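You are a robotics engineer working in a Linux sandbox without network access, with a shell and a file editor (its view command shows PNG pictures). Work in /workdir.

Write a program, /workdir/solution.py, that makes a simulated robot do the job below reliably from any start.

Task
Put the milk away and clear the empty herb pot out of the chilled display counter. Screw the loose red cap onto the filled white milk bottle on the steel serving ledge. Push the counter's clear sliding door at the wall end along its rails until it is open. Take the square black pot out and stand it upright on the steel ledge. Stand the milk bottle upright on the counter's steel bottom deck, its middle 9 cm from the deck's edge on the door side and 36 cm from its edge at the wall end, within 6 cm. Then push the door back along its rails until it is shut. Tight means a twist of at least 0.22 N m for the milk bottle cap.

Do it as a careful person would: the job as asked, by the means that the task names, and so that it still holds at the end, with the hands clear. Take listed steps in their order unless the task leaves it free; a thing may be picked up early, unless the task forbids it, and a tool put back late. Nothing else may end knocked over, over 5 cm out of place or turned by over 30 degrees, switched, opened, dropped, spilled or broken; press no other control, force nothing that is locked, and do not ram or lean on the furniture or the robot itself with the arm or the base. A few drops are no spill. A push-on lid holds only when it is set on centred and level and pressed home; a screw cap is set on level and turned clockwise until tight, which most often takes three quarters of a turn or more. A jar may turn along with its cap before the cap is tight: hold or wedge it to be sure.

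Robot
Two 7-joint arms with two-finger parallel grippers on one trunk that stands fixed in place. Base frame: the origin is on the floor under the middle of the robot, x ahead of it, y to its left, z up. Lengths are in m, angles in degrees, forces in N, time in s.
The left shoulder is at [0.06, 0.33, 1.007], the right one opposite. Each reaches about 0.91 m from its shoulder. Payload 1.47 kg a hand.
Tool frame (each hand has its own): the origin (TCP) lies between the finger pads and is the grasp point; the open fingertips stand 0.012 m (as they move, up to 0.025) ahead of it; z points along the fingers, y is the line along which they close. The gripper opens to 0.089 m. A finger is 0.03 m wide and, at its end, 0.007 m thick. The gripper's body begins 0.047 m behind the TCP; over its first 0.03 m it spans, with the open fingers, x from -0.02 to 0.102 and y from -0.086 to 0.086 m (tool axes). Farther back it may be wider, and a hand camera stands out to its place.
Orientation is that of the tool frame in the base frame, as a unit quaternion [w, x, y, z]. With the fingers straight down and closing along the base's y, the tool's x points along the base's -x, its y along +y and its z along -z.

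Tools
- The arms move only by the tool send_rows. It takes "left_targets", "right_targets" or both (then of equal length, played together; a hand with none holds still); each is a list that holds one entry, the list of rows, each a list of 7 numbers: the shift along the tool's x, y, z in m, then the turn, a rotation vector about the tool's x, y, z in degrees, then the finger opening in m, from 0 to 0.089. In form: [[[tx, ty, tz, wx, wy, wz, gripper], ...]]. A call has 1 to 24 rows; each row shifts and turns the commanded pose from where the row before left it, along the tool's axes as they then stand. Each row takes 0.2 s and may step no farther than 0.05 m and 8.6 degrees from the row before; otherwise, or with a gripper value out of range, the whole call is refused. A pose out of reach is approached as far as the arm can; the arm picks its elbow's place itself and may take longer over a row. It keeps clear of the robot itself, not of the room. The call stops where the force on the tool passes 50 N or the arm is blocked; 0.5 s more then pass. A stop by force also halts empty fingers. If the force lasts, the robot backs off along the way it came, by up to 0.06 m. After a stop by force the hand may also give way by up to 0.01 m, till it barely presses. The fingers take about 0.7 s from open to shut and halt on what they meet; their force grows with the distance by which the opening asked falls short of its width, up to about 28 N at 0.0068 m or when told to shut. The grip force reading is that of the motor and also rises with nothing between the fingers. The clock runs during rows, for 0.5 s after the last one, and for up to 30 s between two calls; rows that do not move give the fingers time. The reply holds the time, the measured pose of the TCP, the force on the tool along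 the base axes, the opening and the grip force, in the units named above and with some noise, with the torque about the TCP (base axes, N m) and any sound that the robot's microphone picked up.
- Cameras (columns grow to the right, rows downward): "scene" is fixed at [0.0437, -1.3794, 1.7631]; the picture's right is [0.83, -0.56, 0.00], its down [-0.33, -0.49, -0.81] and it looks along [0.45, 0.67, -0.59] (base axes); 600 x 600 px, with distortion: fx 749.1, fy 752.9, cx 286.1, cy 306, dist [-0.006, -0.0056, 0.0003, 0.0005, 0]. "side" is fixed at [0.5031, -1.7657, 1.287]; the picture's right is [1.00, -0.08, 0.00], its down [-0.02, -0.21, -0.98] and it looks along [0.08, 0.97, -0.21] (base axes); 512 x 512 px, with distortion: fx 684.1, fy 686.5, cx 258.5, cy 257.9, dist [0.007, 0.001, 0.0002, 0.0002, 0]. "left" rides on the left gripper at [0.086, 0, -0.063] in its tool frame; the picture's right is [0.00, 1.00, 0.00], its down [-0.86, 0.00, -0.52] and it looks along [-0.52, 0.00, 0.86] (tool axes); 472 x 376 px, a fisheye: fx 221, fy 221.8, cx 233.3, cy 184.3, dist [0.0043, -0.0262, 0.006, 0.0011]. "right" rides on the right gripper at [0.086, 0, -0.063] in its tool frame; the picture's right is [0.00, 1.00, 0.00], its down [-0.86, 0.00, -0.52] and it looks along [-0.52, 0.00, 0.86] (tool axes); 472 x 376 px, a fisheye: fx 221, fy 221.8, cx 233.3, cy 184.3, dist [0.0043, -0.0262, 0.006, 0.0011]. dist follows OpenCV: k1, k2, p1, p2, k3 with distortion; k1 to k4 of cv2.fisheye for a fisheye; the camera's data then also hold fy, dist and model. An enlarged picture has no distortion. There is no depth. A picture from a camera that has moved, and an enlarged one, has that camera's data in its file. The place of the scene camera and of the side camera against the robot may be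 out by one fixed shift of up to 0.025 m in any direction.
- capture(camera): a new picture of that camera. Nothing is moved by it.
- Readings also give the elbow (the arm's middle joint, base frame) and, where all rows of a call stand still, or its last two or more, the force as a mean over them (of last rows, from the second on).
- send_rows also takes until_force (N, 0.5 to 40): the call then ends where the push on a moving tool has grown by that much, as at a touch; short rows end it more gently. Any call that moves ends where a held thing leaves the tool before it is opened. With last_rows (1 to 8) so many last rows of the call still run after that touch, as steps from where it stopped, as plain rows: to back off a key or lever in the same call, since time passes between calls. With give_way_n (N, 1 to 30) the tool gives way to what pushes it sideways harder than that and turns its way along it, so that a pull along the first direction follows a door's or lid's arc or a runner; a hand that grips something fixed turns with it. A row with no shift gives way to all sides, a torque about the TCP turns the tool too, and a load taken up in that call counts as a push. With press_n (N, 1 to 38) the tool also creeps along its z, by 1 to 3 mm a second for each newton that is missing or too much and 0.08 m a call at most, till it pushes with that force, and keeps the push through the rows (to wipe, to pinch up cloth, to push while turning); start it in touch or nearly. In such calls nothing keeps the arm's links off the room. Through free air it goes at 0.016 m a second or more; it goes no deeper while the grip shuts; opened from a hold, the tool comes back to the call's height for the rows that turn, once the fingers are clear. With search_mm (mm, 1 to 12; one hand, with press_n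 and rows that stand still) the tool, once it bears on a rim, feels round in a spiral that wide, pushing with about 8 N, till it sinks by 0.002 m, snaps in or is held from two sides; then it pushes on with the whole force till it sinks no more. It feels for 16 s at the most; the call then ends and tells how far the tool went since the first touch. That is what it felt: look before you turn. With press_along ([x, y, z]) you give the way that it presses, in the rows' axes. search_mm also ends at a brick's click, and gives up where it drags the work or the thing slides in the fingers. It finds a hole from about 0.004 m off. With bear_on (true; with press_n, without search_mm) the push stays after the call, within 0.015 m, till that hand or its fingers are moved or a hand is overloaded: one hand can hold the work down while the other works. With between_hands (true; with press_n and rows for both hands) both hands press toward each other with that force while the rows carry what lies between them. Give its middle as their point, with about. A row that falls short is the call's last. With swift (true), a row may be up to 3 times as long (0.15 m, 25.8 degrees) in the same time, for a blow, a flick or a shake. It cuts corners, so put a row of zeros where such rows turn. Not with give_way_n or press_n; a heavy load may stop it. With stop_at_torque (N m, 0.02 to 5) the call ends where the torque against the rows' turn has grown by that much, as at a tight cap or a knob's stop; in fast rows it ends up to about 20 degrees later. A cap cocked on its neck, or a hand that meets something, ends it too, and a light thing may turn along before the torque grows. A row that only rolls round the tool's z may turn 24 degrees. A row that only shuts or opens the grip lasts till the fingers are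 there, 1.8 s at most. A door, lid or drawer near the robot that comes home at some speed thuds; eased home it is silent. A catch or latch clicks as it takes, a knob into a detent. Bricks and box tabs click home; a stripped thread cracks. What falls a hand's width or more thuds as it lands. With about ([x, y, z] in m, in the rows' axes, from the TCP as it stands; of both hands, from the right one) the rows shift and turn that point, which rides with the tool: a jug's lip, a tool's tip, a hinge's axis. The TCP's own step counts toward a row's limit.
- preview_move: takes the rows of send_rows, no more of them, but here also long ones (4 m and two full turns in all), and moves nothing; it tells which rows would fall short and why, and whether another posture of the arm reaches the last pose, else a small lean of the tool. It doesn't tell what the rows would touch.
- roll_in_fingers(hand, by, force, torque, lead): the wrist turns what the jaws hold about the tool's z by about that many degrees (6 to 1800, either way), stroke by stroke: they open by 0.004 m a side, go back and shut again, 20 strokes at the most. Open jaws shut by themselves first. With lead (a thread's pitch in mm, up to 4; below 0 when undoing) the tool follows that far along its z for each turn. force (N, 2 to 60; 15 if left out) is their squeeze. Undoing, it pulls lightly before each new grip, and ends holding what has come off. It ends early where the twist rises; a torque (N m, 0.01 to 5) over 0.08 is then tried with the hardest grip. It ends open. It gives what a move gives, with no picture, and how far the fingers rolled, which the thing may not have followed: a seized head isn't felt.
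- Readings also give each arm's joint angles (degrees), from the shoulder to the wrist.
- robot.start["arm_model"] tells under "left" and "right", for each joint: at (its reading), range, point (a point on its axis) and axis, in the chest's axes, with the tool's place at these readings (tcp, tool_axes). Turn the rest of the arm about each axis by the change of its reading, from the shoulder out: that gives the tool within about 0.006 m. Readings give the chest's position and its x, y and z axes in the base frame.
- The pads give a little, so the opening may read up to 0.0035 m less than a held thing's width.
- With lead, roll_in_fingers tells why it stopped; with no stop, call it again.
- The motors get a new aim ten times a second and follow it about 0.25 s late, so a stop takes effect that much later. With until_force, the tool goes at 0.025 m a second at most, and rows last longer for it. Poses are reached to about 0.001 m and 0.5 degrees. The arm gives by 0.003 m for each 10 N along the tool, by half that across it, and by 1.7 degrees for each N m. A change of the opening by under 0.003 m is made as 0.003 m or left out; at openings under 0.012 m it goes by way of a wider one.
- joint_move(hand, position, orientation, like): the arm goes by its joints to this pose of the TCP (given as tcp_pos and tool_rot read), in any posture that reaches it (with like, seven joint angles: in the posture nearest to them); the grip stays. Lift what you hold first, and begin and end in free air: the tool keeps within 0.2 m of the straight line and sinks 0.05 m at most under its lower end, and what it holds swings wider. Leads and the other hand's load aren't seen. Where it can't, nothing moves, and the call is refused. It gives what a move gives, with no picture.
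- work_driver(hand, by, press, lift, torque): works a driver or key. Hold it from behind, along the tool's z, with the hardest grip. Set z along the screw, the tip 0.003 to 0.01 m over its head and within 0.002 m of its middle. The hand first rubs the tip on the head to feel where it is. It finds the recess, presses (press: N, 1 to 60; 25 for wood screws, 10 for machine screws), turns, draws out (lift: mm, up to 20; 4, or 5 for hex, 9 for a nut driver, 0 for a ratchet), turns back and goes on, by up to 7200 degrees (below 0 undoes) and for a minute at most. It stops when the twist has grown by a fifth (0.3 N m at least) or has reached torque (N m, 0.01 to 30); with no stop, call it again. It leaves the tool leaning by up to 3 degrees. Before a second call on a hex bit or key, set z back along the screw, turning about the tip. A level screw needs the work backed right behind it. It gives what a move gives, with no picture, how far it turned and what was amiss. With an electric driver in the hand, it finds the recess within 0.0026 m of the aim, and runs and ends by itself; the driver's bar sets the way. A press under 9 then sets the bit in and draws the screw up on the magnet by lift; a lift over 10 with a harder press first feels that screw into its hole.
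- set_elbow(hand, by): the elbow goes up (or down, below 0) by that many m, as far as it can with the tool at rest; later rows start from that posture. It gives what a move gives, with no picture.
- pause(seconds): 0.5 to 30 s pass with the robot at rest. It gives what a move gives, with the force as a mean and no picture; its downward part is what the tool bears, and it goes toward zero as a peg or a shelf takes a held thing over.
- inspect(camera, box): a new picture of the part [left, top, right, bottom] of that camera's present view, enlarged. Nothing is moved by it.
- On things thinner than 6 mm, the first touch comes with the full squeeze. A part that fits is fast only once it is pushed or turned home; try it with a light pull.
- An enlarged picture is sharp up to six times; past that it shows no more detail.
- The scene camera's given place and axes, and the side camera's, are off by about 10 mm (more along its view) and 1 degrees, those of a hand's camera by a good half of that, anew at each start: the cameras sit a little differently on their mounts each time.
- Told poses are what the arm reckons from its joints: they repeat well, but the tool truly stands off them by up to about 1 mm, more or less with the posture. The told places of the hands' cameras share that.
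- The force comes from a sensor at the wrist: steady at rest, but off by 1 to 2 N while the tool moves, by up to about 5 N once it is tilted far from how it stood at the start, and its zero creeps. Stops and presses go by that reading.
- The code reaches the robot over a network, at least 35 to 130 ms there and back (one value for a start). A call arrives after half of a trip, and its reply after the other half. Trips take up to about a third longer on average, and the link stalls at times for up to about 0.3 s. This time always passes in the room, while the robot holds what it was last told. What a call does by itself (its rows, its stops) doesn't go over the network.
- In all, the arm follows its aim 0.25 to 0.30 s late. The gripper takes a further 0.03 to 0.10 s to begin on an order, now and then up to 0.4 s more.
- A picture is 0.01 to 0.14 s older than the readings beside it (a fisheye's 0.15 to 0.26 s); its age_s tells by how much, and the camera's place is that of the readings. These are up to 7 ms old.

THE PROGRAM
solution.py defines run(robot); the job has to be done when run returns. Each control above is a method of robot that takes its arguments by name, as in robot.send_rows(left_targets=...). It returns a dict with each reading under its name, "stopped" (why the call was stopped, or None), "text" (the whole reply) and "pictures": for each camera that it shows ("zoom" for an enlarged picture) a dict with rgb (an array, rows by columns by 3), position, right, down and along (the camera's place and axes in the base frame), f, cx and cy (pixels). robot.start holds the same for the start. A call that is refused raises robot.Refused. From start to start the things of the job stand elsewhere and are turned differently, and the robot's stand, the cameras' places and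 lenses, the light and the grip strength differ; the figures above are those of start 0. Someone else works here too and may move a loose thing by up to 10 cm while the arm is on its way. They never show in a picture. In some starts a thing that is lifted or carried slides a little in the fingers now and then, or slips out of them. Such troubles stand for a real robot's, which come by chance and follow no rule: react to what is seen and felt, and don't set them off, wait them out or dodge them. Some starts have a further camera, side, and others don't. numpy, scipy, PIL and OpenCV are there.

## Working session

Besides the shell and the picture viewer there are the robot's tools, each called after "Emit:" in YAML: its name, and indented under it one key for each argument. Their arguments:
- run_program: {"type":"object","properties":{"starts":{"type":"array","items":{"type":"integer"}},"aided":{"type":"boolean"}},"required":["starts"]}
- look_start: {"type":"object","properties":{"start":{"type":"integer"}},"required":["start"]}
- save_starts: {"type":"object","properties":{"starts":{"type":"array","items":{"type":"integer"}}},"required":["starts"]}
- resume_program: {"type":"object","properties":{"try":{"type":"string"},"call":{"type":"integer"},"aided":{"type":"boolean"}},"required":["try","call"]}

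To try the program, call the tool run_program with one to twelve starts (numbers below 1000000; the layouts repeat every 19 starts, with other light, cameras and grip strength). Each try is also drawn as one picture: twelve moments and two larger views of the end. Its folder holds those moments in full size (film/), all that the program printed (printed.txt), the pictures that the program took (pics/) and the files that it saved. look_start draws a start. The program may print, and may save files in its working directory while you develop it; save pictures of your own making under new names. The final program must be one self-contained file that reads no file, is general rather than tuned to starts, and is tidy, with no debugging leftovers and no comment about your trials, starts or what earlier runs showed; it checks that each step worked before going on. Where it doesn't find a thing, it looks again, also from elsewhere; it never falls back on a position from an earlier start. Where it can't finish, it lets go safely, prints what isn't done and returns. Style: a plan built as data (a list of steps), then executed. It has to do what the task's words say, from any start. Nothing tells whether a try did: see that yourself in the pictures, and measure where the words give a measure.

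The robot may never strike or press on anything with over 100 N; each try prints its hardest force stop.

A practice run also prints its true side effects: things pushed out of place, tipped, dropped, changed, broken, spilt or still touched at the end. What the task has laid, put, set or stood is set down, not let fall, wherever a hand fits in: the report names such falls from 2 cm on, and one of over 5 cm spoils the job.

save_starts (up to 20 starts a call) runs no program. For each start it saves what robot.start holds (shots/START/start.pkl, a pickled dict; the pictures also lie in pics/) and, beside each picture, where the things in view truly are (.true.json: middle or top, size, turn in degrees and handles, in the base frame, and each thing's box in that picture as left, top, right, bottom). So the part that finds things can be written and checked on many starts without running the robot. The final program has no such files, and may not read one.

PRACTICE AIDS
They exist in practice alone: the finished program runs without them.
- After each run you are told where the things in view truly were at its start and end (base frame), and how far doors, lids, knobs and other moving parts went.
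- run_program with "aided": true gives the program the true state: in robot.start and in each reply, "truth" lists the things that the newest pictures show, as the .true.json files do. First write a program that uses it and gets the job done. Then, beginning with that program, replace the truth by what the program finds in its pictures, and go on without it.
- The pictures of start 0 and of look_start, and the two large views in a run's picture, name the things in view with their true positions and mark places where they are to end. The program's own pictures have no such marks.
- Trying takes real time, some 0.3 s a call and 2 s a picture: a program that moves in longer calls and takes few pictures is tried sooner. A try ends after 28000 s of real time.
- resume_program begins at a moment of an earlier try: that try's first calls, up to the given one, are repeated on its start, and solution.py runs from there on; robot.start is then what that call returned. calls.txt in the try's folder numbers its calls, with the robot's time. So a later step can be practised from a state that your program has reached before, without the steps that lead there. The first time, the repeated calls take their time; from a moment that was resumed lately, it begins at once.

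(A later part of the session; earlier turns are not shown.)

```bash
cd /workdir; ls; wc -l dev/src/*.py; cat dev/src/a_head.py dev/src/a_log.py dev/src/b_view.py
```

```text
dev
pics
runs
shots
solution.py
start0
  113 dev/src/a_head.py
   20 dev/src/a_log.py
   70 dev/src/b_view.py
  264 dev/src/c_find.py
   49 dev/src/d_arm.py
  164 dev/src/e_room.py
   83 dev/src/f_plan.py
  113 dev/src/g_body.py
  137 dev/src/h_routes.py
  267 dev/src/i_job.py
  259 dev/src/j_steps.py
 1539 total
"""Cap the milk, take the herb pot out of the display counter and put the milk in.

The job is the list PLAN at the end of this file. Everything is located with the
two hand cameras, and every arm motion is first tried on a model of the arms and
the counter. Lengths are in metres; named angles are in degrees.
"""
import copy
import itertools
import math
from collections import namedtuple

import cv2
import numpy as np
from scipy.ndimage import map_coordinates, maximum_filter
from scipy.optimize import least_squares, minimize
from scipy.sparse.csgraph import dijkstra
from scipy.spatial.transform import Rotation

HANDS = ("left", "right")
OTHER = {"left": "right", "right": "left"}
UP = np.array([0.0, 0.0, 1.0])
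WIDE_OPEN = 0.089

# The counter's build, in its own frame: the origin lies on the floor under the
# ledge's front corner at the wall end, x runs into the counter, y toward the wall.
LEDGE_TOP, LEDGE_DEPTH, LEDGE_LENGTH, LEDGE_MIDDLE = 0.71, 0.14, 1.27, 0.065
RAIL_TOP, RAIL_BACK = 0.728, 0.17
DECK_TOP, DECK_FRONT, DECK_END = 0.68, 0.22, -0.045
SHELF_EDGES = ((0.320, 0.931), (0.396, 1.070))
DOOR_SLANT, DOOR_TRAVEL = 26.6, 0.54
DOOR_OUT = np.array([-math.cos(math.radians(DOOR_SLANT)), 0.0, math.sin(math.radians(DOOR_SLANT))])
DOOR_UP = np.array([DOOR_OUT[2], 0.0, -DOOR_OUT[0]])
DOOR_MIDDLE, DOOR_HALF_WIDTH = np.array([0.284, -0.322, 0.964]), 0.32
HANDLE_SHUT, HANDLE_THICKNESS = np.array([0.236, -0.055, 0.941]), 0.011
MILK_GOAL = np.array([DECK_FRONT + 0.09, DECK_END - 0.36])

# The loose things; heights count from a thing's foot.
CAP_RADIUS, CAP_HEIGHT = 0.021, 0.016
BOTTLE_RADIUS, BOTTLE_HEIGHT = 0.039, 0.23
COLLAR_RADIUS, COLLAR_HEIGHT = 0.0207, 0.2147
TIGHT_CAP_FOOT = 0.217
POT_HEIGHT, POT_HALF_TOP, POT_HALF_FOOT, POT_CORNER = 0.15, 0.030, 0.027, 0.008


class Trouble(Exception):
    """A step cannot be finished."""


# --------------------------------------------------------------------------- geometry

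Pose = namedtuple("Pose", "p R")


def unit(v):
    return np.asarray(v, float) / np.linalg.norm(v, axis=-1, keepdims=True)


def turn(vector):
    return Rotation.from_rotvec(vector).as_matrix()


def turn_vector(R):
    return Rotation.from_matrix(R).as_rotvec()


def spin(angle):
    return turn(math.radians(angle) * UP)


def aim(heading, pitch, camera_up=True):
    """Tool axes for fingers that point along a heading, dip by pitch and close level."""
    a, b = math.radians(heading), math.radians(pitch)
    z = np.array([math.cos(a) * math.cos(b), math.sin(a) * math.cos(b), -math.sin(b)])
    y = np.array([math.sin(a), -math.cos(a), 0.0]) * (1 if camera_up else -1)
    return np.column_stack([np.cross(y, z), y, z])


def shifted(pose, by):
    return Pose(pose.p + by, pose.R)


def backed(pose, distance):
    return Pose(pose.p - distance * pose.R[:, 2], pose.R)


def at_height(point, z):
    return np.array([point[0], point[1], z])


def between(a, b, shares):
    """Poses at these shares of the way from a to b."""
    swing = turn_vector(a.R.T @ b.R)
    return [Pose(a.p + share * (b.p - a.p), a.R @ turn(share * swing)) for share in shares]


def apart(a, b):
    """Distance and angle between two poses."""
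    return np.linalg.norm(b.p - a.p), math.degrees(np.linalg.norm(turn_vector(a.R.T @ b.R)))


class Frame:
    """An upright frame: where it stands on the floor and how it is turned."""

    def __init__(self, x, y, yaw):
        self.origin, self.yaw, self.R = np.array([x, y, 0.0]), float(yaw), spin(yaw)

    def to_base(self, local):
        return np.asarray(local, float) @ self.R.T + self.origin

    def to_local(self, points):
        return (np.asarray(points, float) - self.origin) @ self.R


import time as _time
VERBOSE = True
TRUTH = {}
def LOG(*a):
    if VERBOSE: print("   #", *a)
def TRACE(body, control, arguments, reply):
    for t in reply.get("truth", []) or []: TRUTH[t["name"]] = t
    if not VERBOSE or control in ("capture", "inspect"): return
    hand = arguments.get("hand") or ("left" if "left_targets" in arguments else "right")
    opts = {k: v for k, v in arguments.items() if not k.endswith("targets") and k not in ("hand", "position", "orientation", "like")}
    n = len(arguments[hand + "_targets"][0]) if hand + "_targets" in arguments else 0
    q = np.array(reply[hand + "_joint angles"])
    more = " off-like %d" % np.abs(q - arguments["like"]).max() if "like" in arguments else ""
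    odd = [l for l in reply["text"].split("\n") if not l.startswith(("left", "right", "chest", "time"))]
    print("     %.1f %s %s n%d %s p%s F%s T%s w%.4f q%s%s %s" % (reply["time"], hand[0], control[:5], n, opts or "", reply[hand + "_tcp_pos"], reply[hand + "_ft_force"], reply[hand + "_ft_torque"], reply[hand + "_width"], q.round().astype(int).tolist(), more, " | ".join(odd)[:260]))
def CHECK(thing):
    t = TRUTH.get({"cap": "milk bottle cap", "bottle": "milk bottle", "pot": "square herb pot"}[thing.kind.name])
    return "" if t is None else "err %s" % np.round((thing.foot - t["centre"])[:2] * 1000, 1)


# --------------------------------------------------------------------------- pictures

def values_at(image, pixels):
    return map_coordinates(image, [pixels[..., 1], pixels[..., 0]], order=1, mode="nearest")


class View:
    """A picture with the camera that took it."""

    def __init__(self, picture, hand=None):
        self.rgb, self.hand = np.asarray(picture["rgb"]), hand
        self.told = Pose(np.asarray(picture["position"], float),
                         np.column_stack([picture[k] for k in ("right", "down", "along")]))
        self.p, self.R = self.told
        self.focal = np.array([picture["f"], picture.get("fy", picture["f"])])
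        self.centre = np.array([picture["cx"], picture["cy"]])
        self.fisheye = picture.get("model") == "fisheye"
        self.dist = picture["dist"] if self.fisheye else None
        self.size = np.array(self.rgb.shape[1::-1])

    def mounted(self, mount):
        """This view with its camera shifted and turned on its mount."""
        view = copy.copy(self)
        view.p, view.R = self.told.p + self.told.R @ mount[:3], self.told.R @ turn(mount[3:])
        return view

    def _bend(self, angle):
        k, a2 = self.dist, angle * angle
        return 1 + a2 * (k[0] + a2 * (k[1] + a2 * (k[2] + a2 * k[3])))

    def project(self, points):
        q = (np.asarray(points, float) - self.p) @ self.R
        side = np.hypot(q[..., 0], q[..., 1]) + 1e-9
        angle = np.minimum(np.arctan2(side, q[..., 2]), 1.5)
        radius = angle * self._bend(angle) if self.fisheye else np.tan(angle)
        return q[..., :2] * (radius / side)[..., None] * self.focal + self.centre

    def scale(self, point):
        """The size of a pixel at the point."""
        return np.linalg.norm(point - self.p) / self.focal[0]

    def shows(self, pixels):
        """Which pixels lie in the picture and are not hidden by the open gripper."""
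        inside = np.all((pixels > 2) & (pixels < self.size - 3), -1)
        if not self.fisheye:
            return inside
        u, v = np.moveaxis((pixels - self.centre) / self.focal, -1, 0)
        fingers = (v > 0.12) & (np.abs(u) > 0.36) & (np.abs(u) < 0.55 + 0.8 * v)
        return inside & (np.hypot(u, v) < 1.03) & (v < 0.56) & ~fingers

    def sample(self, image, points):
        """An image's values where the points fall, and whether they show."""
        pixels = self.project(points)
        return values_at(image, pixels), self.shows(pixels)

    def colours(self, blur=0.7):
        return np.moveaxis(cv2.GaussianBlur(self.rgb.astype(np.float32), (0, 0), blur), -1, 0)

    def brightness(self, blur=0.7):
        return np.log(self.colours(blur).mean(0) + 12)

    def redness(self, blur=0.7):
        r, g, b = self.colours(blur)
        return (r - np.maximum(g, b)) / (r + np.maximum(g, b) + 20)

    def greenness(self, blur=0.7):
        r, g, b = self.colours(blur)
        return (g - r) / (g + r + 20)
```

```bash
cd /workdir; cat dev/src/c_find.py
```

```text
# --------------------------------------------------------------------------- finding things

def counter_score(views, images, poses, gap):
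    """How well the ledge's bright outline and the shelves' green edges fit each pose."""
    along = np.linspace(-LEDGE_LENGTH + 0.02, -0.02, 60)
    across = np.linspace(0.015, LEDGE_DEPTH - 0.025, 12)
    rise = np.array([0.6, 0.0, 0.8]) * (gap + 0.004)

    def line(x, y, z):
        return np.stack(np.broadcast_arrays(x, y, z), -1)

    edges = [(line(0.0, along, LEDGE_TOP), np.array([gap, 0, 0]), 1.0),
             (line(across, 0.0, LEDGE_TOP), np.array([0, -gap, 0]), 0.5),
             (line(across, -LEDGE_LENGTH, LEDGE_TOP), np.array([0, gap, 0]), 0.2)]
    angle = np.radians(poses[:, 2:3])
    cos, sin = np.cos(angle), np.sin(angle)

    def look(view, image, local):
        x, y, z = local.T
        return view.sample(image, line(poses[:, :1] + cos * x - sin * y,
                                       poses[:, 1:2] + sin * x + cos * y, z))

    score = np.zeros(len(poses))
    for view, (bright, green) in zip(views, images):
        for points, inward, weight in edges:
            (a, seen), (b, also) = (look(view, bright, points + s * inward) for s in (1, -1))
            score += weight * np.mean(np.tanh((a - b) / 0.5) * (seen & also), 1)
        for x, z in SHELF_EDGES:
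            (a, seen), (b, _), (c, _) = (look(view, green, line(x, along, z) + s * rise)
                                         for s in (0, 1, -1))
            score += 1.5 * np.mean(np.tanh((a - (b + c) / 2) / 0.15) * seen, 1)
    return score / len(views)


def refine_counter(views, frame, gaps):
    """The best counter pose near the given one, and its score."""
    pose = np.array([*frame.origin[:2], frame.yaw])
    for gap in gaps:
        images = [(v.brightness(gap * 130), v.greenness(gap * 130)) for v in views]
        simplex = pose + np.vstack([np.zeros(3), np.diag([gap, gap, gap * 80])])
        best = minimize(lambda x: -counter_score(views, images, x[None], gap)[0], pose,
                        method="Nelder-Mead",
                        options={"initial_simplex": simplex, "xatol": 2e-3, "fatol": 1e-4})
        pose = best.x
    return Frame(*pose), -best.fun


def find_counter(views):
    """Search all places and turns in front of the robot for the counter."""
    gap = 0.016
    images = [(v.brightness(2.0), v.greenness(2.0)) for v in views]
    middle = np.mean([v.p for v in views], 0)

    def poses(yaw, distance, slide):
        yaw, distance, slide = (a.ravel() for a in np.meshgrid(yaw, distance, slide))
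        cos, sin = np.cos(np.radians(yaw)), np.sin(np.radians(yaw))
        return np.column_stack([middle[0] + cos * distance - sin * slide,
                                middle[1] + sin * distance + cos * slide, yaw])

    yaws, distances = np.arange(-90, 91, 2.0), np.arange(-0.15, 0.6, 0.01)
    rough = counter_score(views, images, poses(yaws, distances, LEDGE_LENGTH / 2), gap)
    rough = rough.reshape(len(distances), len(yaws))
    peaks = np.argwhere(rough == maximum_filter(rough, 7))
    found = []
    for i, j in sorted(peaks, key=lambda k: -rough[k[0], k[1]])[:3]:
        row = poses(yaws[j], distances[i], np.arange(-0.2, 1.4, 0.006))
        best = row[np.argmax(counter_score(views, images, row, gap))]
        found.append(refine_counter(views, Frame(*best), [0.012]))
    return max(found, key=lambda f: f[1])


def hoops(levels, corner=None):
    """Vertices of level circles, or rounded squares, given as (height, half width)."""
    angle = np.radians(np.arange(3.75, 360, 7.5))
    ring = np.column_stack([np.cos(angle), np.sin(angle)])
    return np.vstack([
        np.column_stack([ring * half if corner is None else ring * corner + np.sign(ring) * (half - corner),
                         np.full(len(ring), height)])
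        for height, half in levels])


def red_tone(view, blur):
    return view.redness(blur) / 0.25


def white_tone(view, blur):
    return view.brightness(blur) / 0.6


def black_tone(view, blur):
    return -white_tone(view, blur)


# A mark says that a tone is stronger at one (radius, height) of a thing than at another,
# at these angles round its axis; 0 is the side away from the camera.
Mark = namedtuple("Mark", "tone angles stronger weaker")
NEAR, FAR, SIDES = (120, 150, 180, 210, 240), (-60, -30, 0, 30, 60), (-90, 90)

# marks: what the thing is spotted by. vertices: the part whose outline is measured.
# share: how much of this outline has to show.
Kind = namedtuple("Kind", "name marks vertices share")

COLLAR = [(COLLAR_HEIGHT - 0.001, COLLAR_RADIUS), (COLLAR_HEIGHT + 0.001, COLLAR_RADIUS)]
CAP_LEVELS = [(0.001, CAP_RADIUS), (CAP_HEIGHT - 0.001, CAP_RADIUS), (CAP_HEIGHT, CAP_RADIUS - 0.001)]
SCREWED_CAP_LEVELS = [(height + TIGHT_CAP_FOOT, radius) for height, radius in CAP_LEVELS]

CAP = Kind("cap", [Mark(red_tone, NEAR, (0.016, 0.008), (0.030, 0.0)),
                   Mark(red_tone, FAR, (0.014, 0.016), (0.030, 0.016)),
                   Mark(red_tone, SIDES, (0.016, 0.012), (0.028, 0.012))],
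           hoops(CAP_LEVELS), 0.65)
OPEN_BOTTLE = Kind("bottle", [Mark(red_tone, NEAR, (0.020, 0.215), (0.024, 0.205)),
                              Mark(red_tone, NEAR, (0.020, 0.215), (0.016, 0.228)),
                              Mark(white_tone, NEAR, (0.029, 0.185), (0.004, 0.230))],
                   hoops(COLLAR), 0.35)
CAPPED_BOTTLE = Kind("bottle", [Mark(red_tone, NEAR, (0.018, 0.224), (0.026, 0.2)),
                                Mark(red_tone, FAR, (0.014, 0.229), (0.028, 0.24)),
                                Mark(red_tone, SIDES, (0.016, 0.226), (0.028, 0.226)),
                                Mark(white_tone, NEAR, (0.029, 0.185), (0.016, 0.226))],
                     hoops(COLLAR + SCREWED_CAP_LEVELS), 0.6)
POT = Kind("pot", [Mark(black_tone, (-90,), (0.022, height), (0.044, height)) for height in (0.03, 0.12)]
           + [Mark(black_tone, (90,), (0.022, height), (0.044, height)) for height in (0.03, 0.12)]
           + [Mark(black_tone, (160, 180, 200), (0.02, 0.005), (0.046, 0.0)),
              Mark(black_tone, (-20, 0, 20), (0.018, 0.145), (0.046, 0.155))],
           hoops([(0.0, POT_HALF_FOOT), (POT_HEIGHT, POT_HALF_TOP)], POT_CORNER), 0.55)
POT_OPENING = hoops([(POT_HEIGHT, POT_HALF_TOP - 0.0025)], POT_CORNER - 0.002)

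# A thing as last seen: the middle of its foot and its turn about the upright.
Thing = namedtuple("Thing", "kind foot yaw")


def vertices(thing):
    return thing.kind.vertices @ spin(thing.yaw).T + thing.foot


def spot(view, kind, feet):
    """The places, of a grid of feet, where the marks of the thing show well: (score, thing)."""
    images = {tone: tone(view, 0.7) for tone in {mark.tone for mark in kind.marks}}
    away = np.arctan2(feet[..., 1] - view.p[1], feet[..., 0] - view.p[0])
    contrasts = []
    for mark in kind.marks:
        angle = away[..., None] + np.radians(mark.angles)
        outward = np.stack([np.cos(angle), np.sin(angle), 0 * angle], -1)
        (strong, seen), (weak, also) = (view.sample(images[mark.tone], feet[:, :, None] + r * outward + h * UP)
                                        for r, h in (mark.stronger, mark.weaker))
        contrasts.append((np.tanh(strong - weak) * (seen & also)).mean(-1))
    score = cv2.GaussianBlur(np.min(contrasts, 0) + 0.5 * np.mean(contrasts, 0), (0, 0), 0.7)
    peaks = np.argwhere((score == maximum_filter(score, 15)) & (score > 0.25))
    LOG("spot", kind.name, np.round(sorted((score[i, j] for i, j in peaks), reverse=True)[:4], 2))
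    return [(score[i, j], Thing(kind, feet[i, j], 0.0)) for i, j in peaks]


Edges = namedtuple("Edges", "pixels normals scale")
OUTLINE_POINTS = 90


def outline(view, points, count):
    """Places evenly spaced round the outline of the points, and the ways out of it in the picture."""
    pixels = view.project(points)
    hull = cv2.convexHull(pixels.astype(np.float32), returnPoints=False)[:, 0]
    following = np.roll(hull, -1)
    sides = pixels[following] - pixels[hull]
    lengths = np.linalg.norm(sides, axis=1)
    ends = np.cumsum(lengths)
    walk = (np.arange(count) + 0.5) * ends[-1] / count
    k = np.searchsorted(ends, walk)
    share = ((ends[k] - walk) / lengths[k])[:, None]
    normals = unit(sides[k] @ [[0, -1], [1, 0]])
    normals *= np.sign(np.sum(normals * (pixels[hull[k]] - pixels.mean(0)), 1))[:, None]
    return share * points[hull[k]] + (1 - share) * points[following[k]], normals


def trace(view, image, points, reach):
    """Edges in the picture that lie within reach of the outline of these points."""
    scale = view.scale(points.mean(0))
    places, normals = outline(view, points, OUTLINE_POINTS)
    base, span = view.project(places), max(reach / scale, 3) + 2
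    steps = np.arange(-span, span, 0.25)
    values = values_at(image, base[:, None] + steps[:, None] * normals[:, None])
    drop = values[:, :-16] - values[:, 16:]
    best = np.argmax(drop * (1 - 0.3 * np.abs(steps[8:-8]) / span), 1)
    rows = np.arange(OUTLINE_POINTS)
    slope = np.maximum(-np.diff(values[rows[:, None], best[:, None] + np.arange(17)]), 0) + 1e-9
    offset = steps[best] + slope @ (np.arange(16) * 0.25 + 0.125) / slope.sum(1)
    pixels = base + offset[:, None] * normals
    keep = (drop[rows, best] > 0.3) & view.shows(pixels)
    return Edges(pixels[keep], normals[keep], scale)


def misfit(view, points, edges):
    """How far, in millimetres, each edge lies outside the outline of these points."""
    support = (view.project(points) @ edges.normals.T).max(0)
    return (np.sum(edges.pixels * edges.normals, 1) - support) * edges.scale * 1000


def measure_red(view, guess, reach, free_height):
    """Fit a cap or collar to its red outline; gives the thing, its edges and the share that fits."""
    image, points = red_tone(view, 1.0), vertices(guess)
    free = np.eye(3)[:2 + free_height]
    x = np.zeros(len(free))
    for span in (reach, reach / 2, reach / 4, 0.003, 0.002):
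        edges = trace(view, image, points + x @ free, span)
        if len(edges.pixels) < 12:
            return guess, edges, 0.0
        x = least_squares(lambda y: misfit(view, points + y @ free, edges), x, loss="cauchy",
                          f_scale=span * 200, x_scale="jac", max_nfev=15).x
    good = np.abs(misfit(view, points + x @ free, edges)) < max(0.8, 1500 * edges.scale)
    return (guess._replace(foot=guess.foot + x @ free),
            Edges(edges.pixels[good], edges.normals[good], edges.scale), good.sum() / OUTLINE_POINTS)


def measure_pot(view, guess, reach):
    """Fit the pot to its dark outline and its dark opening; gives it and the share that fits."""
    def fit(shifts, yaw, gap, image):
        parts = [outline(view, shape @ spin(yaw).T + guess.foot, count)
                 for shape, count in ((POT.vertices, 60), (POT_OPENING, 36))]
        places, normals = (np.vstack(part) for part in zip(*parts))
        pixels = view.project(places + np.pad(shifts, ((0, 0), (0, 1)))[:, None])
        step = normals * max(1.0, gap / view.scale(guess.foot))
        contrast = np.tanh((values_at(image, pixels - step) - values_at(image, pixels + step)) / 0.4)
        return (contrast * view.shows(pixels)).mean(1)

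    steps = np.arange(-reach, reach + 0.001, 0.002)
    shifts, image = np.array(list(itertools.product(steps, steps))), black_tone(view, 1.5)
    scores = np.array([fit(shifts, yaw, 0.002, image) for yaw in range(0, 90, 6)])
    turns, best = np.unravel_index(scores.argmax(), scores.shape)
    start, image = np.array([*shifts[best] * 1000, turns * 6.0]), black_tone(view, 1.0)
    found = minimize(lambda x: -fit(x[None, :2] / 1000, x[2], 0.0012, image)[0], start, method="Nelder-Mead",
                     options={"initial_simplex": start + np.vstack([np.zeros(3), np.diag([1, 1, 3])]),
                              "xatol": 0.1, "fatol": 1e-3})
    return Thing(POT, guess.foot + [*found.x[:2] / 1000, 0.0], found.x[2]), -found.fun


def calibrate(sightings, mounts):
    """The cameras' mounts that make the sightings (view, thing, edges) agree, and the things as last seen."""
    places, numbered, latest = [], [], {}
    for view, thing, edges in sightings:
        name = thing.kind.name
        if name not in latest or np.linalg.norm(places[latest[name]].foot - thing.foot) > 0.035:
            latest[name] = len(places)
            places.append(thing)
        numbered.append((view, latest[name], edges))
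    likely = np.tile(np.repeat([0.006, 0.012], 3), 2)

    def placed(x, number):
        return places[number]._replace(foot=places[number].foot + [*x[12 + 2 * number:14 + 2 * number], 0.0])

    def errors(x):
        return [misfit(view.mounted(x[:6] if view.hand == "left" else x[6:12]), vertices(placed(x, number)), edges)
                for view, number, edges in numbered]

    def residuals(x):
        return np.concatenate([e / math.sqrt(len(e) / 4) for e in errors(x)] + [0.4 * x[:12] / likely])

    x = np.concatenate([mounts["left"], mounts["right"], np.zeros(2 * len(places))])
    while all(sum(view.hand == hand for view, _, _ in numbered) >= 3 for hand in HANDS):
        x = least_squares(residuals, x, x_scale=0.01).x
        spread = [np.sqrt(np.mean(e * e)) for e in errors(x)]
        LOG("calibration", np.round(spread, 2))
        if max(spread) < 1.2:
            return {"left": x[:6], "right": x[6:12]}, {name: placed(x, number) for name, number in latest.items()}
        del numbered[np.argmax(spread)]
    raise Trouble("the pictures of the cap and the bottle do not agree")
```

```bash
cd /workdir; cat dev/src/d_arm.py dev/src/e_room.py dev/src/f_plan.py
```

```text
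# --------------------------------------------------------------------------- arms

class Arm:
    """One arm's kinematics, for many postures (rows of joint angles in radians) at once."""

    USEFUL = np.radians([[-160, -95, -160, 34, -168, -88, -168], [160, 95, 160, 163, 168, 122, 168]])

    def __init__(self, model, chest):
        self.rest = np.radians(model["at"])
        limits = np.radians(model["range"]).T
        self.low, self.high = np.maximum(limits[0], self.USEFUL[0]), np.minimum(limits[1], self.USEFUL[1])
        self.points = np.array(model["point"]) @ chest.R.T + chest.p
        self.axes = unit(np.array(model["axis"]) @ chest.R.T)
        self.cross = np.cross(np.eye(3), self.axes[:, None])
        self.tool = Pose(chest.R @ model["tcp"] + chest.p,
                         chest.R @ Rotation.from_matrix(np.array(model["tool_axes"]).T).as_matrix())
        self.shoulder = self.points[0]

    def forward(self, postures):
        """Tool poses, and the joints' points and axes."""
        count = len(postures)
        R, t = np.tile(np.eye(3), (count, 1, 1)), np.zeros((count, 3))
        points, axes = np.empty((2, count, 7, 3))
        for i, K in enumerate(self.cross):
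            points[:, i], axes[:, i] = R @ self.points[i] + t, R @ self.axes[i]
            angle = (postures[:, i] - self.rest[i])[:, None, None]
            R = R @ (np.eye(3) + np.sin(angle) * K + (1 - np.cos(angle)) * (K @ K))
            t = points[:, i] - R @ self.points[i]
        return Pose(R @ self.tool.p + t, R @ self.tool.R), points, axes

    def solve(self, targets, postures, rounds=8, pull=0.0):
        """Postures near the given ones that reach the targets, and which of them do."""
        middle = (self.low + self.high) / 2
        for i in range(rounds + 1):
            tool, points, axes = self.forward(postures)
            error = np.hstack([targets.p - tool.p,
                               0.3 * turn_vector(targets.R @ tool.R.transpose(0, 2, 1))])
            reached = np.linalg.norm(error, axis=1) < 1e-3
            if i == rounds or (reached.all() and not pull):
                return postures, reached
            J = np.concatenate([np.cross(axes, tool.p[:, None] - points), 0.3 * axes], 2).transpose(0, 2, 1)
            drift = pull * (i < rounds - 6) * ((middle - postures) / (self.high - middle)) ** 5
            error = error - (J @ drift[..., None])[..., 0]
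            step = drift + (J.transpose(0, 2, 1) @ np.linalg.solve(
                J @ J.transpose(0, 2, 1) + 2e-4 * np.eye(6), error[..., None]))[..., 0]
            step /= np.maximum(1, np.abs(step).max(1, keepdims=True) / 0.4)
            postures = np.clip(postures + step, self.low, self.high)


# --------------------------------------------------------------------------- keeping clear

# A box with rounded edges; with two of its half sizes zero it is a rod.
Solid = namedtuple("Solid", "centre R half radius")


def block(x, y, z):
    low, high = np.array([x, y, z], float).T
    return Solid((low + high) / 2, np.eye(3), (high - low) / 2, 0.0)


def rod(a, b, radius):
    a, b = np.asarray(a, float), np.asarray(b, float)
    axes = np.linalg.svd([b - a])[2].T
    return Solid((a + b) / 2, axes, np.array([np.linalg.norm(b - a) / 2, 0.0, 0.0]), radius)


def slanted(centre, half, radius=0.0):
    """A solid whose sizes count out of the door, along it and up it."""
    return Solid(centre, np.column_stack([DOOR_OUT, [0, 1, 0], DOOR_UP]), np.array(half), radius)


def gaps(points, solids):
    """Each point's distance from the nearest solid."""
    nearest = np.full(points.shape[:-1], np.inf)
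    for centre, R, half, radius in solids:
        outside = np.maximum(np.abs((points - centre) @ R) - half, 0)
        nearest = np.minimum(nearest, np.sqrt(np.einsum("...i,...i", outside, outside)) - radius)
    return nearest


WHOLE_LENGTH = (-LEDGE_LENGTH, 0.0)
SUPPORTS = [
    block((0.0, RAIL_BACK), WHOLE_LENGTH, (0.0, LEDGE_TOP)),
    block((LEDGE_DEPTH, RAIL_BACK), WHOLE_LENGTH, (0.0, RAIL_TOP)),
    block((0.0, 1.0), WHOLE_LENGTH, (0.0, DECK_TOP)),
]
FITTINGS = [
    block((0.32, 1.0), WHOLE_LENGTH, (0.926, 1.0)),                         # lower shelf and trays
    block((0.385, 1.0), WHOLE_LENGTH, (0.915, 1.25)),                       # lamp and upper shelf
    block((0.33, 1.0), (-LEDGE_LENGTH, 0.03), (1.19, 1.32)),                # glass top
    block((0.55, 1.0), WHOLE_LENGTH, (0.0, 0.9)),                           # goods at the back
    rod((0.52, -0.115, 0.6), (0.52, -0.115, 0.75), 0.055),                  # steel tin
    rod((0.189, -0.023, 0.699), (0.522, -0.023, 1.2), 0.006),               # post
    slanted(DOOR_MIDDLE * [1, 0, 1] - 0.2 * DOOR_OUT, (0.22, 0.004, 0.3)),  # end pane
    slanted(DOOR_MIDDLE + 0.0156 * DOOR_OUT - [0, 0.627, 0], (0.003, DOOR_HALF_WIDTH, 0.3)),  # other door
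    slanted(HANDLE_SHUT - [0, 1.16, 0], (0.02, 0.0, 0.05), 0.01),           # its handle
    block((-0.06, 1.0), (0.135, 0.7), (0.0, 0.78)),                         # side table
    block((-0.03, 1.0), (0.22, 0.7), (0.0, 1.1)),                           # what stands on it
    block((-2.0, 1.0), (0.58, 1.0), (0.0, 2.5)),                            # wall
]
PLATFORM = block((-0.4, 0.19), (-0.5, 0.5), (0.0, 0.745))


def thing_solids(thing):
    foot = thing.foot
    if thing.kind.name == "pot":
        half = np.array([POT_HALF_TOP, POT_HALF_TOP, POT_HEIGHT / 2]) - POT_CORNER
        return [Solid(foot + POT_HEIGHT / 2 * UP, spin(thing.yaw), half, POT_CORNER)]
    if thing.kind.name == "cap":
        return [rod(foot - 0.01 * UP, foot, CAP_RADIUS + 0.003)]
    return [rod(foot, foot + 0.158 * UP, BOTTLE_RADIUS), rod(foot, foot + 0.22 * UP, 0.023)]


def fingertips(opening):
    """How far the fingertips stand ahead of the TCP."""
    return math.sqrt(0.055 ** 2 - (opening / 2 - 0.009) ** 2) - 0.030


def hand_rods(opening):
    """The last link, the gripper and its camera as rods in the tool's axes."""
    y, tip = opening / 2, fingertips(opening)
    rods = [((0, 0, -0.16), (0, 0, -0.26), 0.048), ((0, -0.02, -0.12), (0, 0.02, -0.12), 0.039),
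            ((0, -0.036, -0.077), (0, 0.036, -0.077), 0.027),
            ((-0.046, 0, -0.098), (-0.046, 0, -0.118), 0.021),
            ((0.04, 0, -0.13), (0.08, 0, -0.1), 0.013), ((0.094, -0.004, -0.09), (0.094, 0.004, -0.09), 0.022)]
    for side in (1, -1):
        knuckle = (0, side * (y + 0.027), tip - 0.066)
        rods += [((0, side * (y + 0.014), tip - 0.046), knuckle, 0.015),
                 (knuckle, (0, side * 0.055, -0.092), 0.016)]
        rods += [((x, side * (y + 0.0035), tip - 0.004), (x, side * (y + 0.008), tip - 0.036), 0.0055)
                 for x in (-0.011, 0.0, 0.011)]
    return rods


def arm_rods(points, axes):
    """The upper arm, elbow, forearm and wrist as rods, for each posture."""
    forearm = axes[:, 4] * np.sum((points[:, 4] - points[:, 3]) * axes[:, 4], 1, keepdims=True)
    return [((points[:, 0] + points[:, 2]) / 2, points[:, 2], 0.085),
            (points[:, 3] - 0.04 * axes[:, 3], points[:, 3] + 0.04 * axes[:, 3], 0.08),
            (points[:, 4] - forearm, points[:, 4], 0.065),
            (points[:, 4] - 0.025 * axes[:, 5], points[:, 4] + 0.025 * axes[:, 5], 0.06)]


def beads(rods):
    """Centres and radii of balls that fill the rods."""
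    centres, radii = [], []
    for a, b, radius in rods:
        a, b = np.asarray(a, float), np.asarray(b, float)
        for share in np.linspace(0, 1, 2 + int(np.linalg.norm(b - a, axis=-1).max() / (1.6 * radius))):
            centres.append(a + share * (b - a))
            radii.append(radius)
    return np.stack(centres, -2), np.array(radii)


def clearance(arm, postures, opening, solids):
    """For each posture, how far the arm and its hand stay from the solids."""
    tool, points, axes = arm.forward(postures)
    (hand, small), (links, large) = beads(hand_rods(opening)), beads(arm_rods(points, axes))
    centres = np.concatenate([hand @ tool.R.transpose(0, 2, 1) + tool.p[:, None], links], 1)
    return (gaps(centres, solids) - np.concatenate([small, large])).min(1)


def arm_solids(arm, posture, opening):
    tool, points, axes = arm.forward(posture[None])
    return ([rod(a[0], b[0], radius) for a, b, radius in arm_rods(points, axes)]
            + [rod(tool.R[0] @ a + tool.p[0], tool.R[0] @ b + tool.p[0], radius)
               for a, b, radius in hand_rods(opening) if radius > 0.01]
            + [rod(arm.shoulder - 0.1 * UP, arm.shoulder, 0.09)])


class Room:
    """Where the counter, its door and the loose things were last found."""

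    def __init__(self, counter):
        self.counter, self.door, self.things = counter, 0.0, {}

    def handle(self, door):
        return self.counter.to_base(HANDLE_SHUT - [0, door, 0])

    def on_ledge(self, thing):
        return thing.foot[2] > (LEDGE_TOP + DECK_TOP) / 2

    def floors(self, kind):
        """Grids of the places where a thing of this kind may stand."""
        areas = [((-0.01, LEDGE_DEPTH + 0.01), (-LEDGE_LENGTH, 0.0), LEDGE_TOP)]
        if self.door > DOOR_TRAVEL / 2:
            areas.append(((RAIL_BACK + 0.02, 0.53), (-0.62, -0.02), DECK_TOP))
        return [self.counter.to_base(np.stack(np.broadcast_arrays(
            np.arange(*x, 0.0025), np.arange(*y, 0.0025)[:, None], z), -1)) for x, y, z in areas]

    def lookouts(self, kind):
        """Where to aim a camera in search of a thing: (foot, heading), the likeliest first."""
        ledge = [((LEDGE_MIDDLE, y, LEDGE_TOP), heading)
                 for y, heading in ((-0.45, 0), (-0.2, 0), (-0.75, 0), (-0.45, 60), (-0.45, -60))]
        deck = [((0.33, y, DECK_TOP), heading) for y, heading in ((-0.27, 0), (-0.15, 25), (-0.4, -25))]
        places = ledge if self.door < DOOR_TRAVEL / 2 else deck + ledge if kind is POT else ledge + deck
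        last = self.things.get(kind.name)
        return ([(last.foot, 0)] if last else []) + [(self.counter.to_base(foot), heading) for foot, heading in places]

    def solids(self, without=()):
        """All that stands in the room, but for the things and parts named."""
        slide = np.array([0.0, self.door, 0.0])
        parts = {"supports": SUPPORTS, "fittings": FITTINGS,
                 "door": [slanted(DOOR_MIDDLE - slide, (0.003, DOOR_HALF_WIDTH, 0.3))],
                 "handle": [slanted(HANDLE_SHUT - slide - 0.016 * DOOR_OUT, (0.016, 0.0, 0.05), 0.006)]}
        if "bottle" not in self.things:
            parts["bottle"] = [block((0.0, LEDGE_DEPTH), WHOLE_LENGTH, (0.0, LEDGE_TOP + BOTTLE_HEIGHT + 0.01))]
        found = [s._replace(centre=self.counter.to_base(s.centre), R=self.counter.R @ s.R)
                 for name, solids in parts.items() if name not in without for s in solids]
        return found + [s for name, thing in self.things.items() if name not in without
                        for s in thing_solids(thing)]


# --------------------------------------------------------------------------- planning motions

# keys: tool poses that are joined by straight lines. start: the posture at the first key, or
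# None where the arm comes there through free air. note: what the caller wants back with it.
Route = namedtuple("Route", "hand keys opening cost start note", defaults=(0.0, None, None))
Choice = namedtuple("Choice", "route trail clearance cost")

AMPLE, FREE_AIR, LEAST = 0.03, 0.022, 0.003
JOINT_WEIGHTS = np.array([1.0, 1.0, 0.8, 0.8, 0.5, 0.5, 0.2])
SEEDS = np.radians([[20, 20, 0, 100, 0, -20, 0], [60, 40, -50, 110, -40, -40, 30],
                    [-10, 40, 50, 110, 40, -40, -30], [60, -20, -30, 100, 0, 80, -140],
                    [60, -20, -30, 100, 0, 80, 140], [60, 40, -50, 110, 130, 50, -120]])


def rehearse(arm, posture, routes, solids):
    """Try routes of one opening and one number of keys on the model; gives those that work."""
    opening = routes[0].opening
    p = np.array([[key.p for key in route.keys] for route in routes])
    R = np.array([[key.R for key in route.keys] for route in routes])
    if routes[0].start is None:
        seeds = np.vstack([posture, SEEDS])
        which = np.repeat(np.arange(len(routes)), len(seeds))
        now, keep = arm.solve(Pose(p[which, 0], R[which, 0]), np.tile(seeds, (len(routes), 1)), 24, 0.15)
        least = clearance(arm, now, opening, solids)
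        keep &= least >= FREE_AIR
    else:
        which, now = np.arange(len(routes)), np.array([route.start for route in routes])
        least, keep = np.full(len(routes), AMPLE), np.full(len(routes), True)
    trail = now[:, None]
    for k in range(p.shape[1] - 1):
        shift, swing = p[:, k + 1] - p[:, k], turn_vector(R[:, k].transpose(0, 2, 1) @ R[:, k + 1])
        count = 1 + int(np.linalg.norm([shift / 0.03, swing / 0.2], axis=2).max())
        for share in np.arange(1, count + 1) / count:
            which, trail, least = which[keep], trail[keep], least[keep]
            if not len(which):
                return []
            now, reached = arm.solve(Pose(p[which, k] + share * shift[which],
                                          R[which, k] @ turn(share * swing[which])), trail[:, -1], 4)
            least = np.minimum(least, clearance(arm, now, opening, solids))
            keep = reached & (least >= LEAST) & (np.abs(now - trail[:, -1]).max(1) < 0.45)
            trail = np.concatenate([trail, now[:, None]], 1)
    spare = np.minimum(trail - arm.low, arm.high - trail).min((1, 2))
    cost = (np.array([route.cost for route in routes])[which]
            + 4 * np.maximum(0, 1 - least / AMPLE) ** 2 + np.maximum(0, 1 - spare / 0.25) ** 2)
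    if routes[0].start is None:
        cost += 0.2 * np.linalg.norm((trail[:, 0] - posture) * JOINT_WEIGHTS, axis=1)
    return [Choice(routes[which[i]], trail[i], least[i], cost[i]) for i in np.flatnonzero(keep)]


def way_through_air(arm, start, goal, opening, solids, margin):
    """Postures that lead from start to goal by straight moves of the joints, or None."""
    ends = clearance(arm, np.array([start, goal]), opening, solids)

    def free(a, b):
        steps = np.linspace(a, b, 3 + int(np.abs((b - a) * JOINT_WEIGHTS).sum() / 0.04))
        wanted = np.minimum.reduce([end - 0.004 + margin * np.linalg.norm((steps - posture) * JOINT_WEIGHTS, axis=1)
                                    for end, posture in zip(ends, (start, goal))])
        return np.all(clearance(arm, steps, opening, solids) >= np.minimum(wanted, margin))

    if free(start, goal):
        return [goal]
    random = np.random.default_rng(0)
    nodes = start + random.uniform(-0.1, 1.1, (600, 1)) * (goal - start)
    nodes += random.normal(size=nodes.shape) * random.uniform(0.1, 0.6, (600, 1))
    nodes = np.clip(nodes, arm.low + 0.1, arm.high - 0.1)
    nodes = np.vstack([start, goal, nodes[clearance(arm, nodes, opening, solids) > margin + 0.01][:80]])
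    lengths = np.linalg.norm((nodes[:, None] - nodes) * JOINT_WEIGHTS, axis=2) + 0.1
    tried = set()
    for _ in range(500):
        before = dijkstra(lengths, indices=0, return_predecessors=True)[1]
        if before[1] < 0:
            break
        path = [1]
        while path[0]:
            path.insert(0, before[path[0]])
        for a, b in zip(path, path[1:]):
            if (a, b) not in tried and not free(nodes[a], nodes[b]):
                lengths[a, b] = lengths[b, a] = 0
                break
            tried.add((a, b))
        else:
            return list(nodes[path[1:]])
    return None
```

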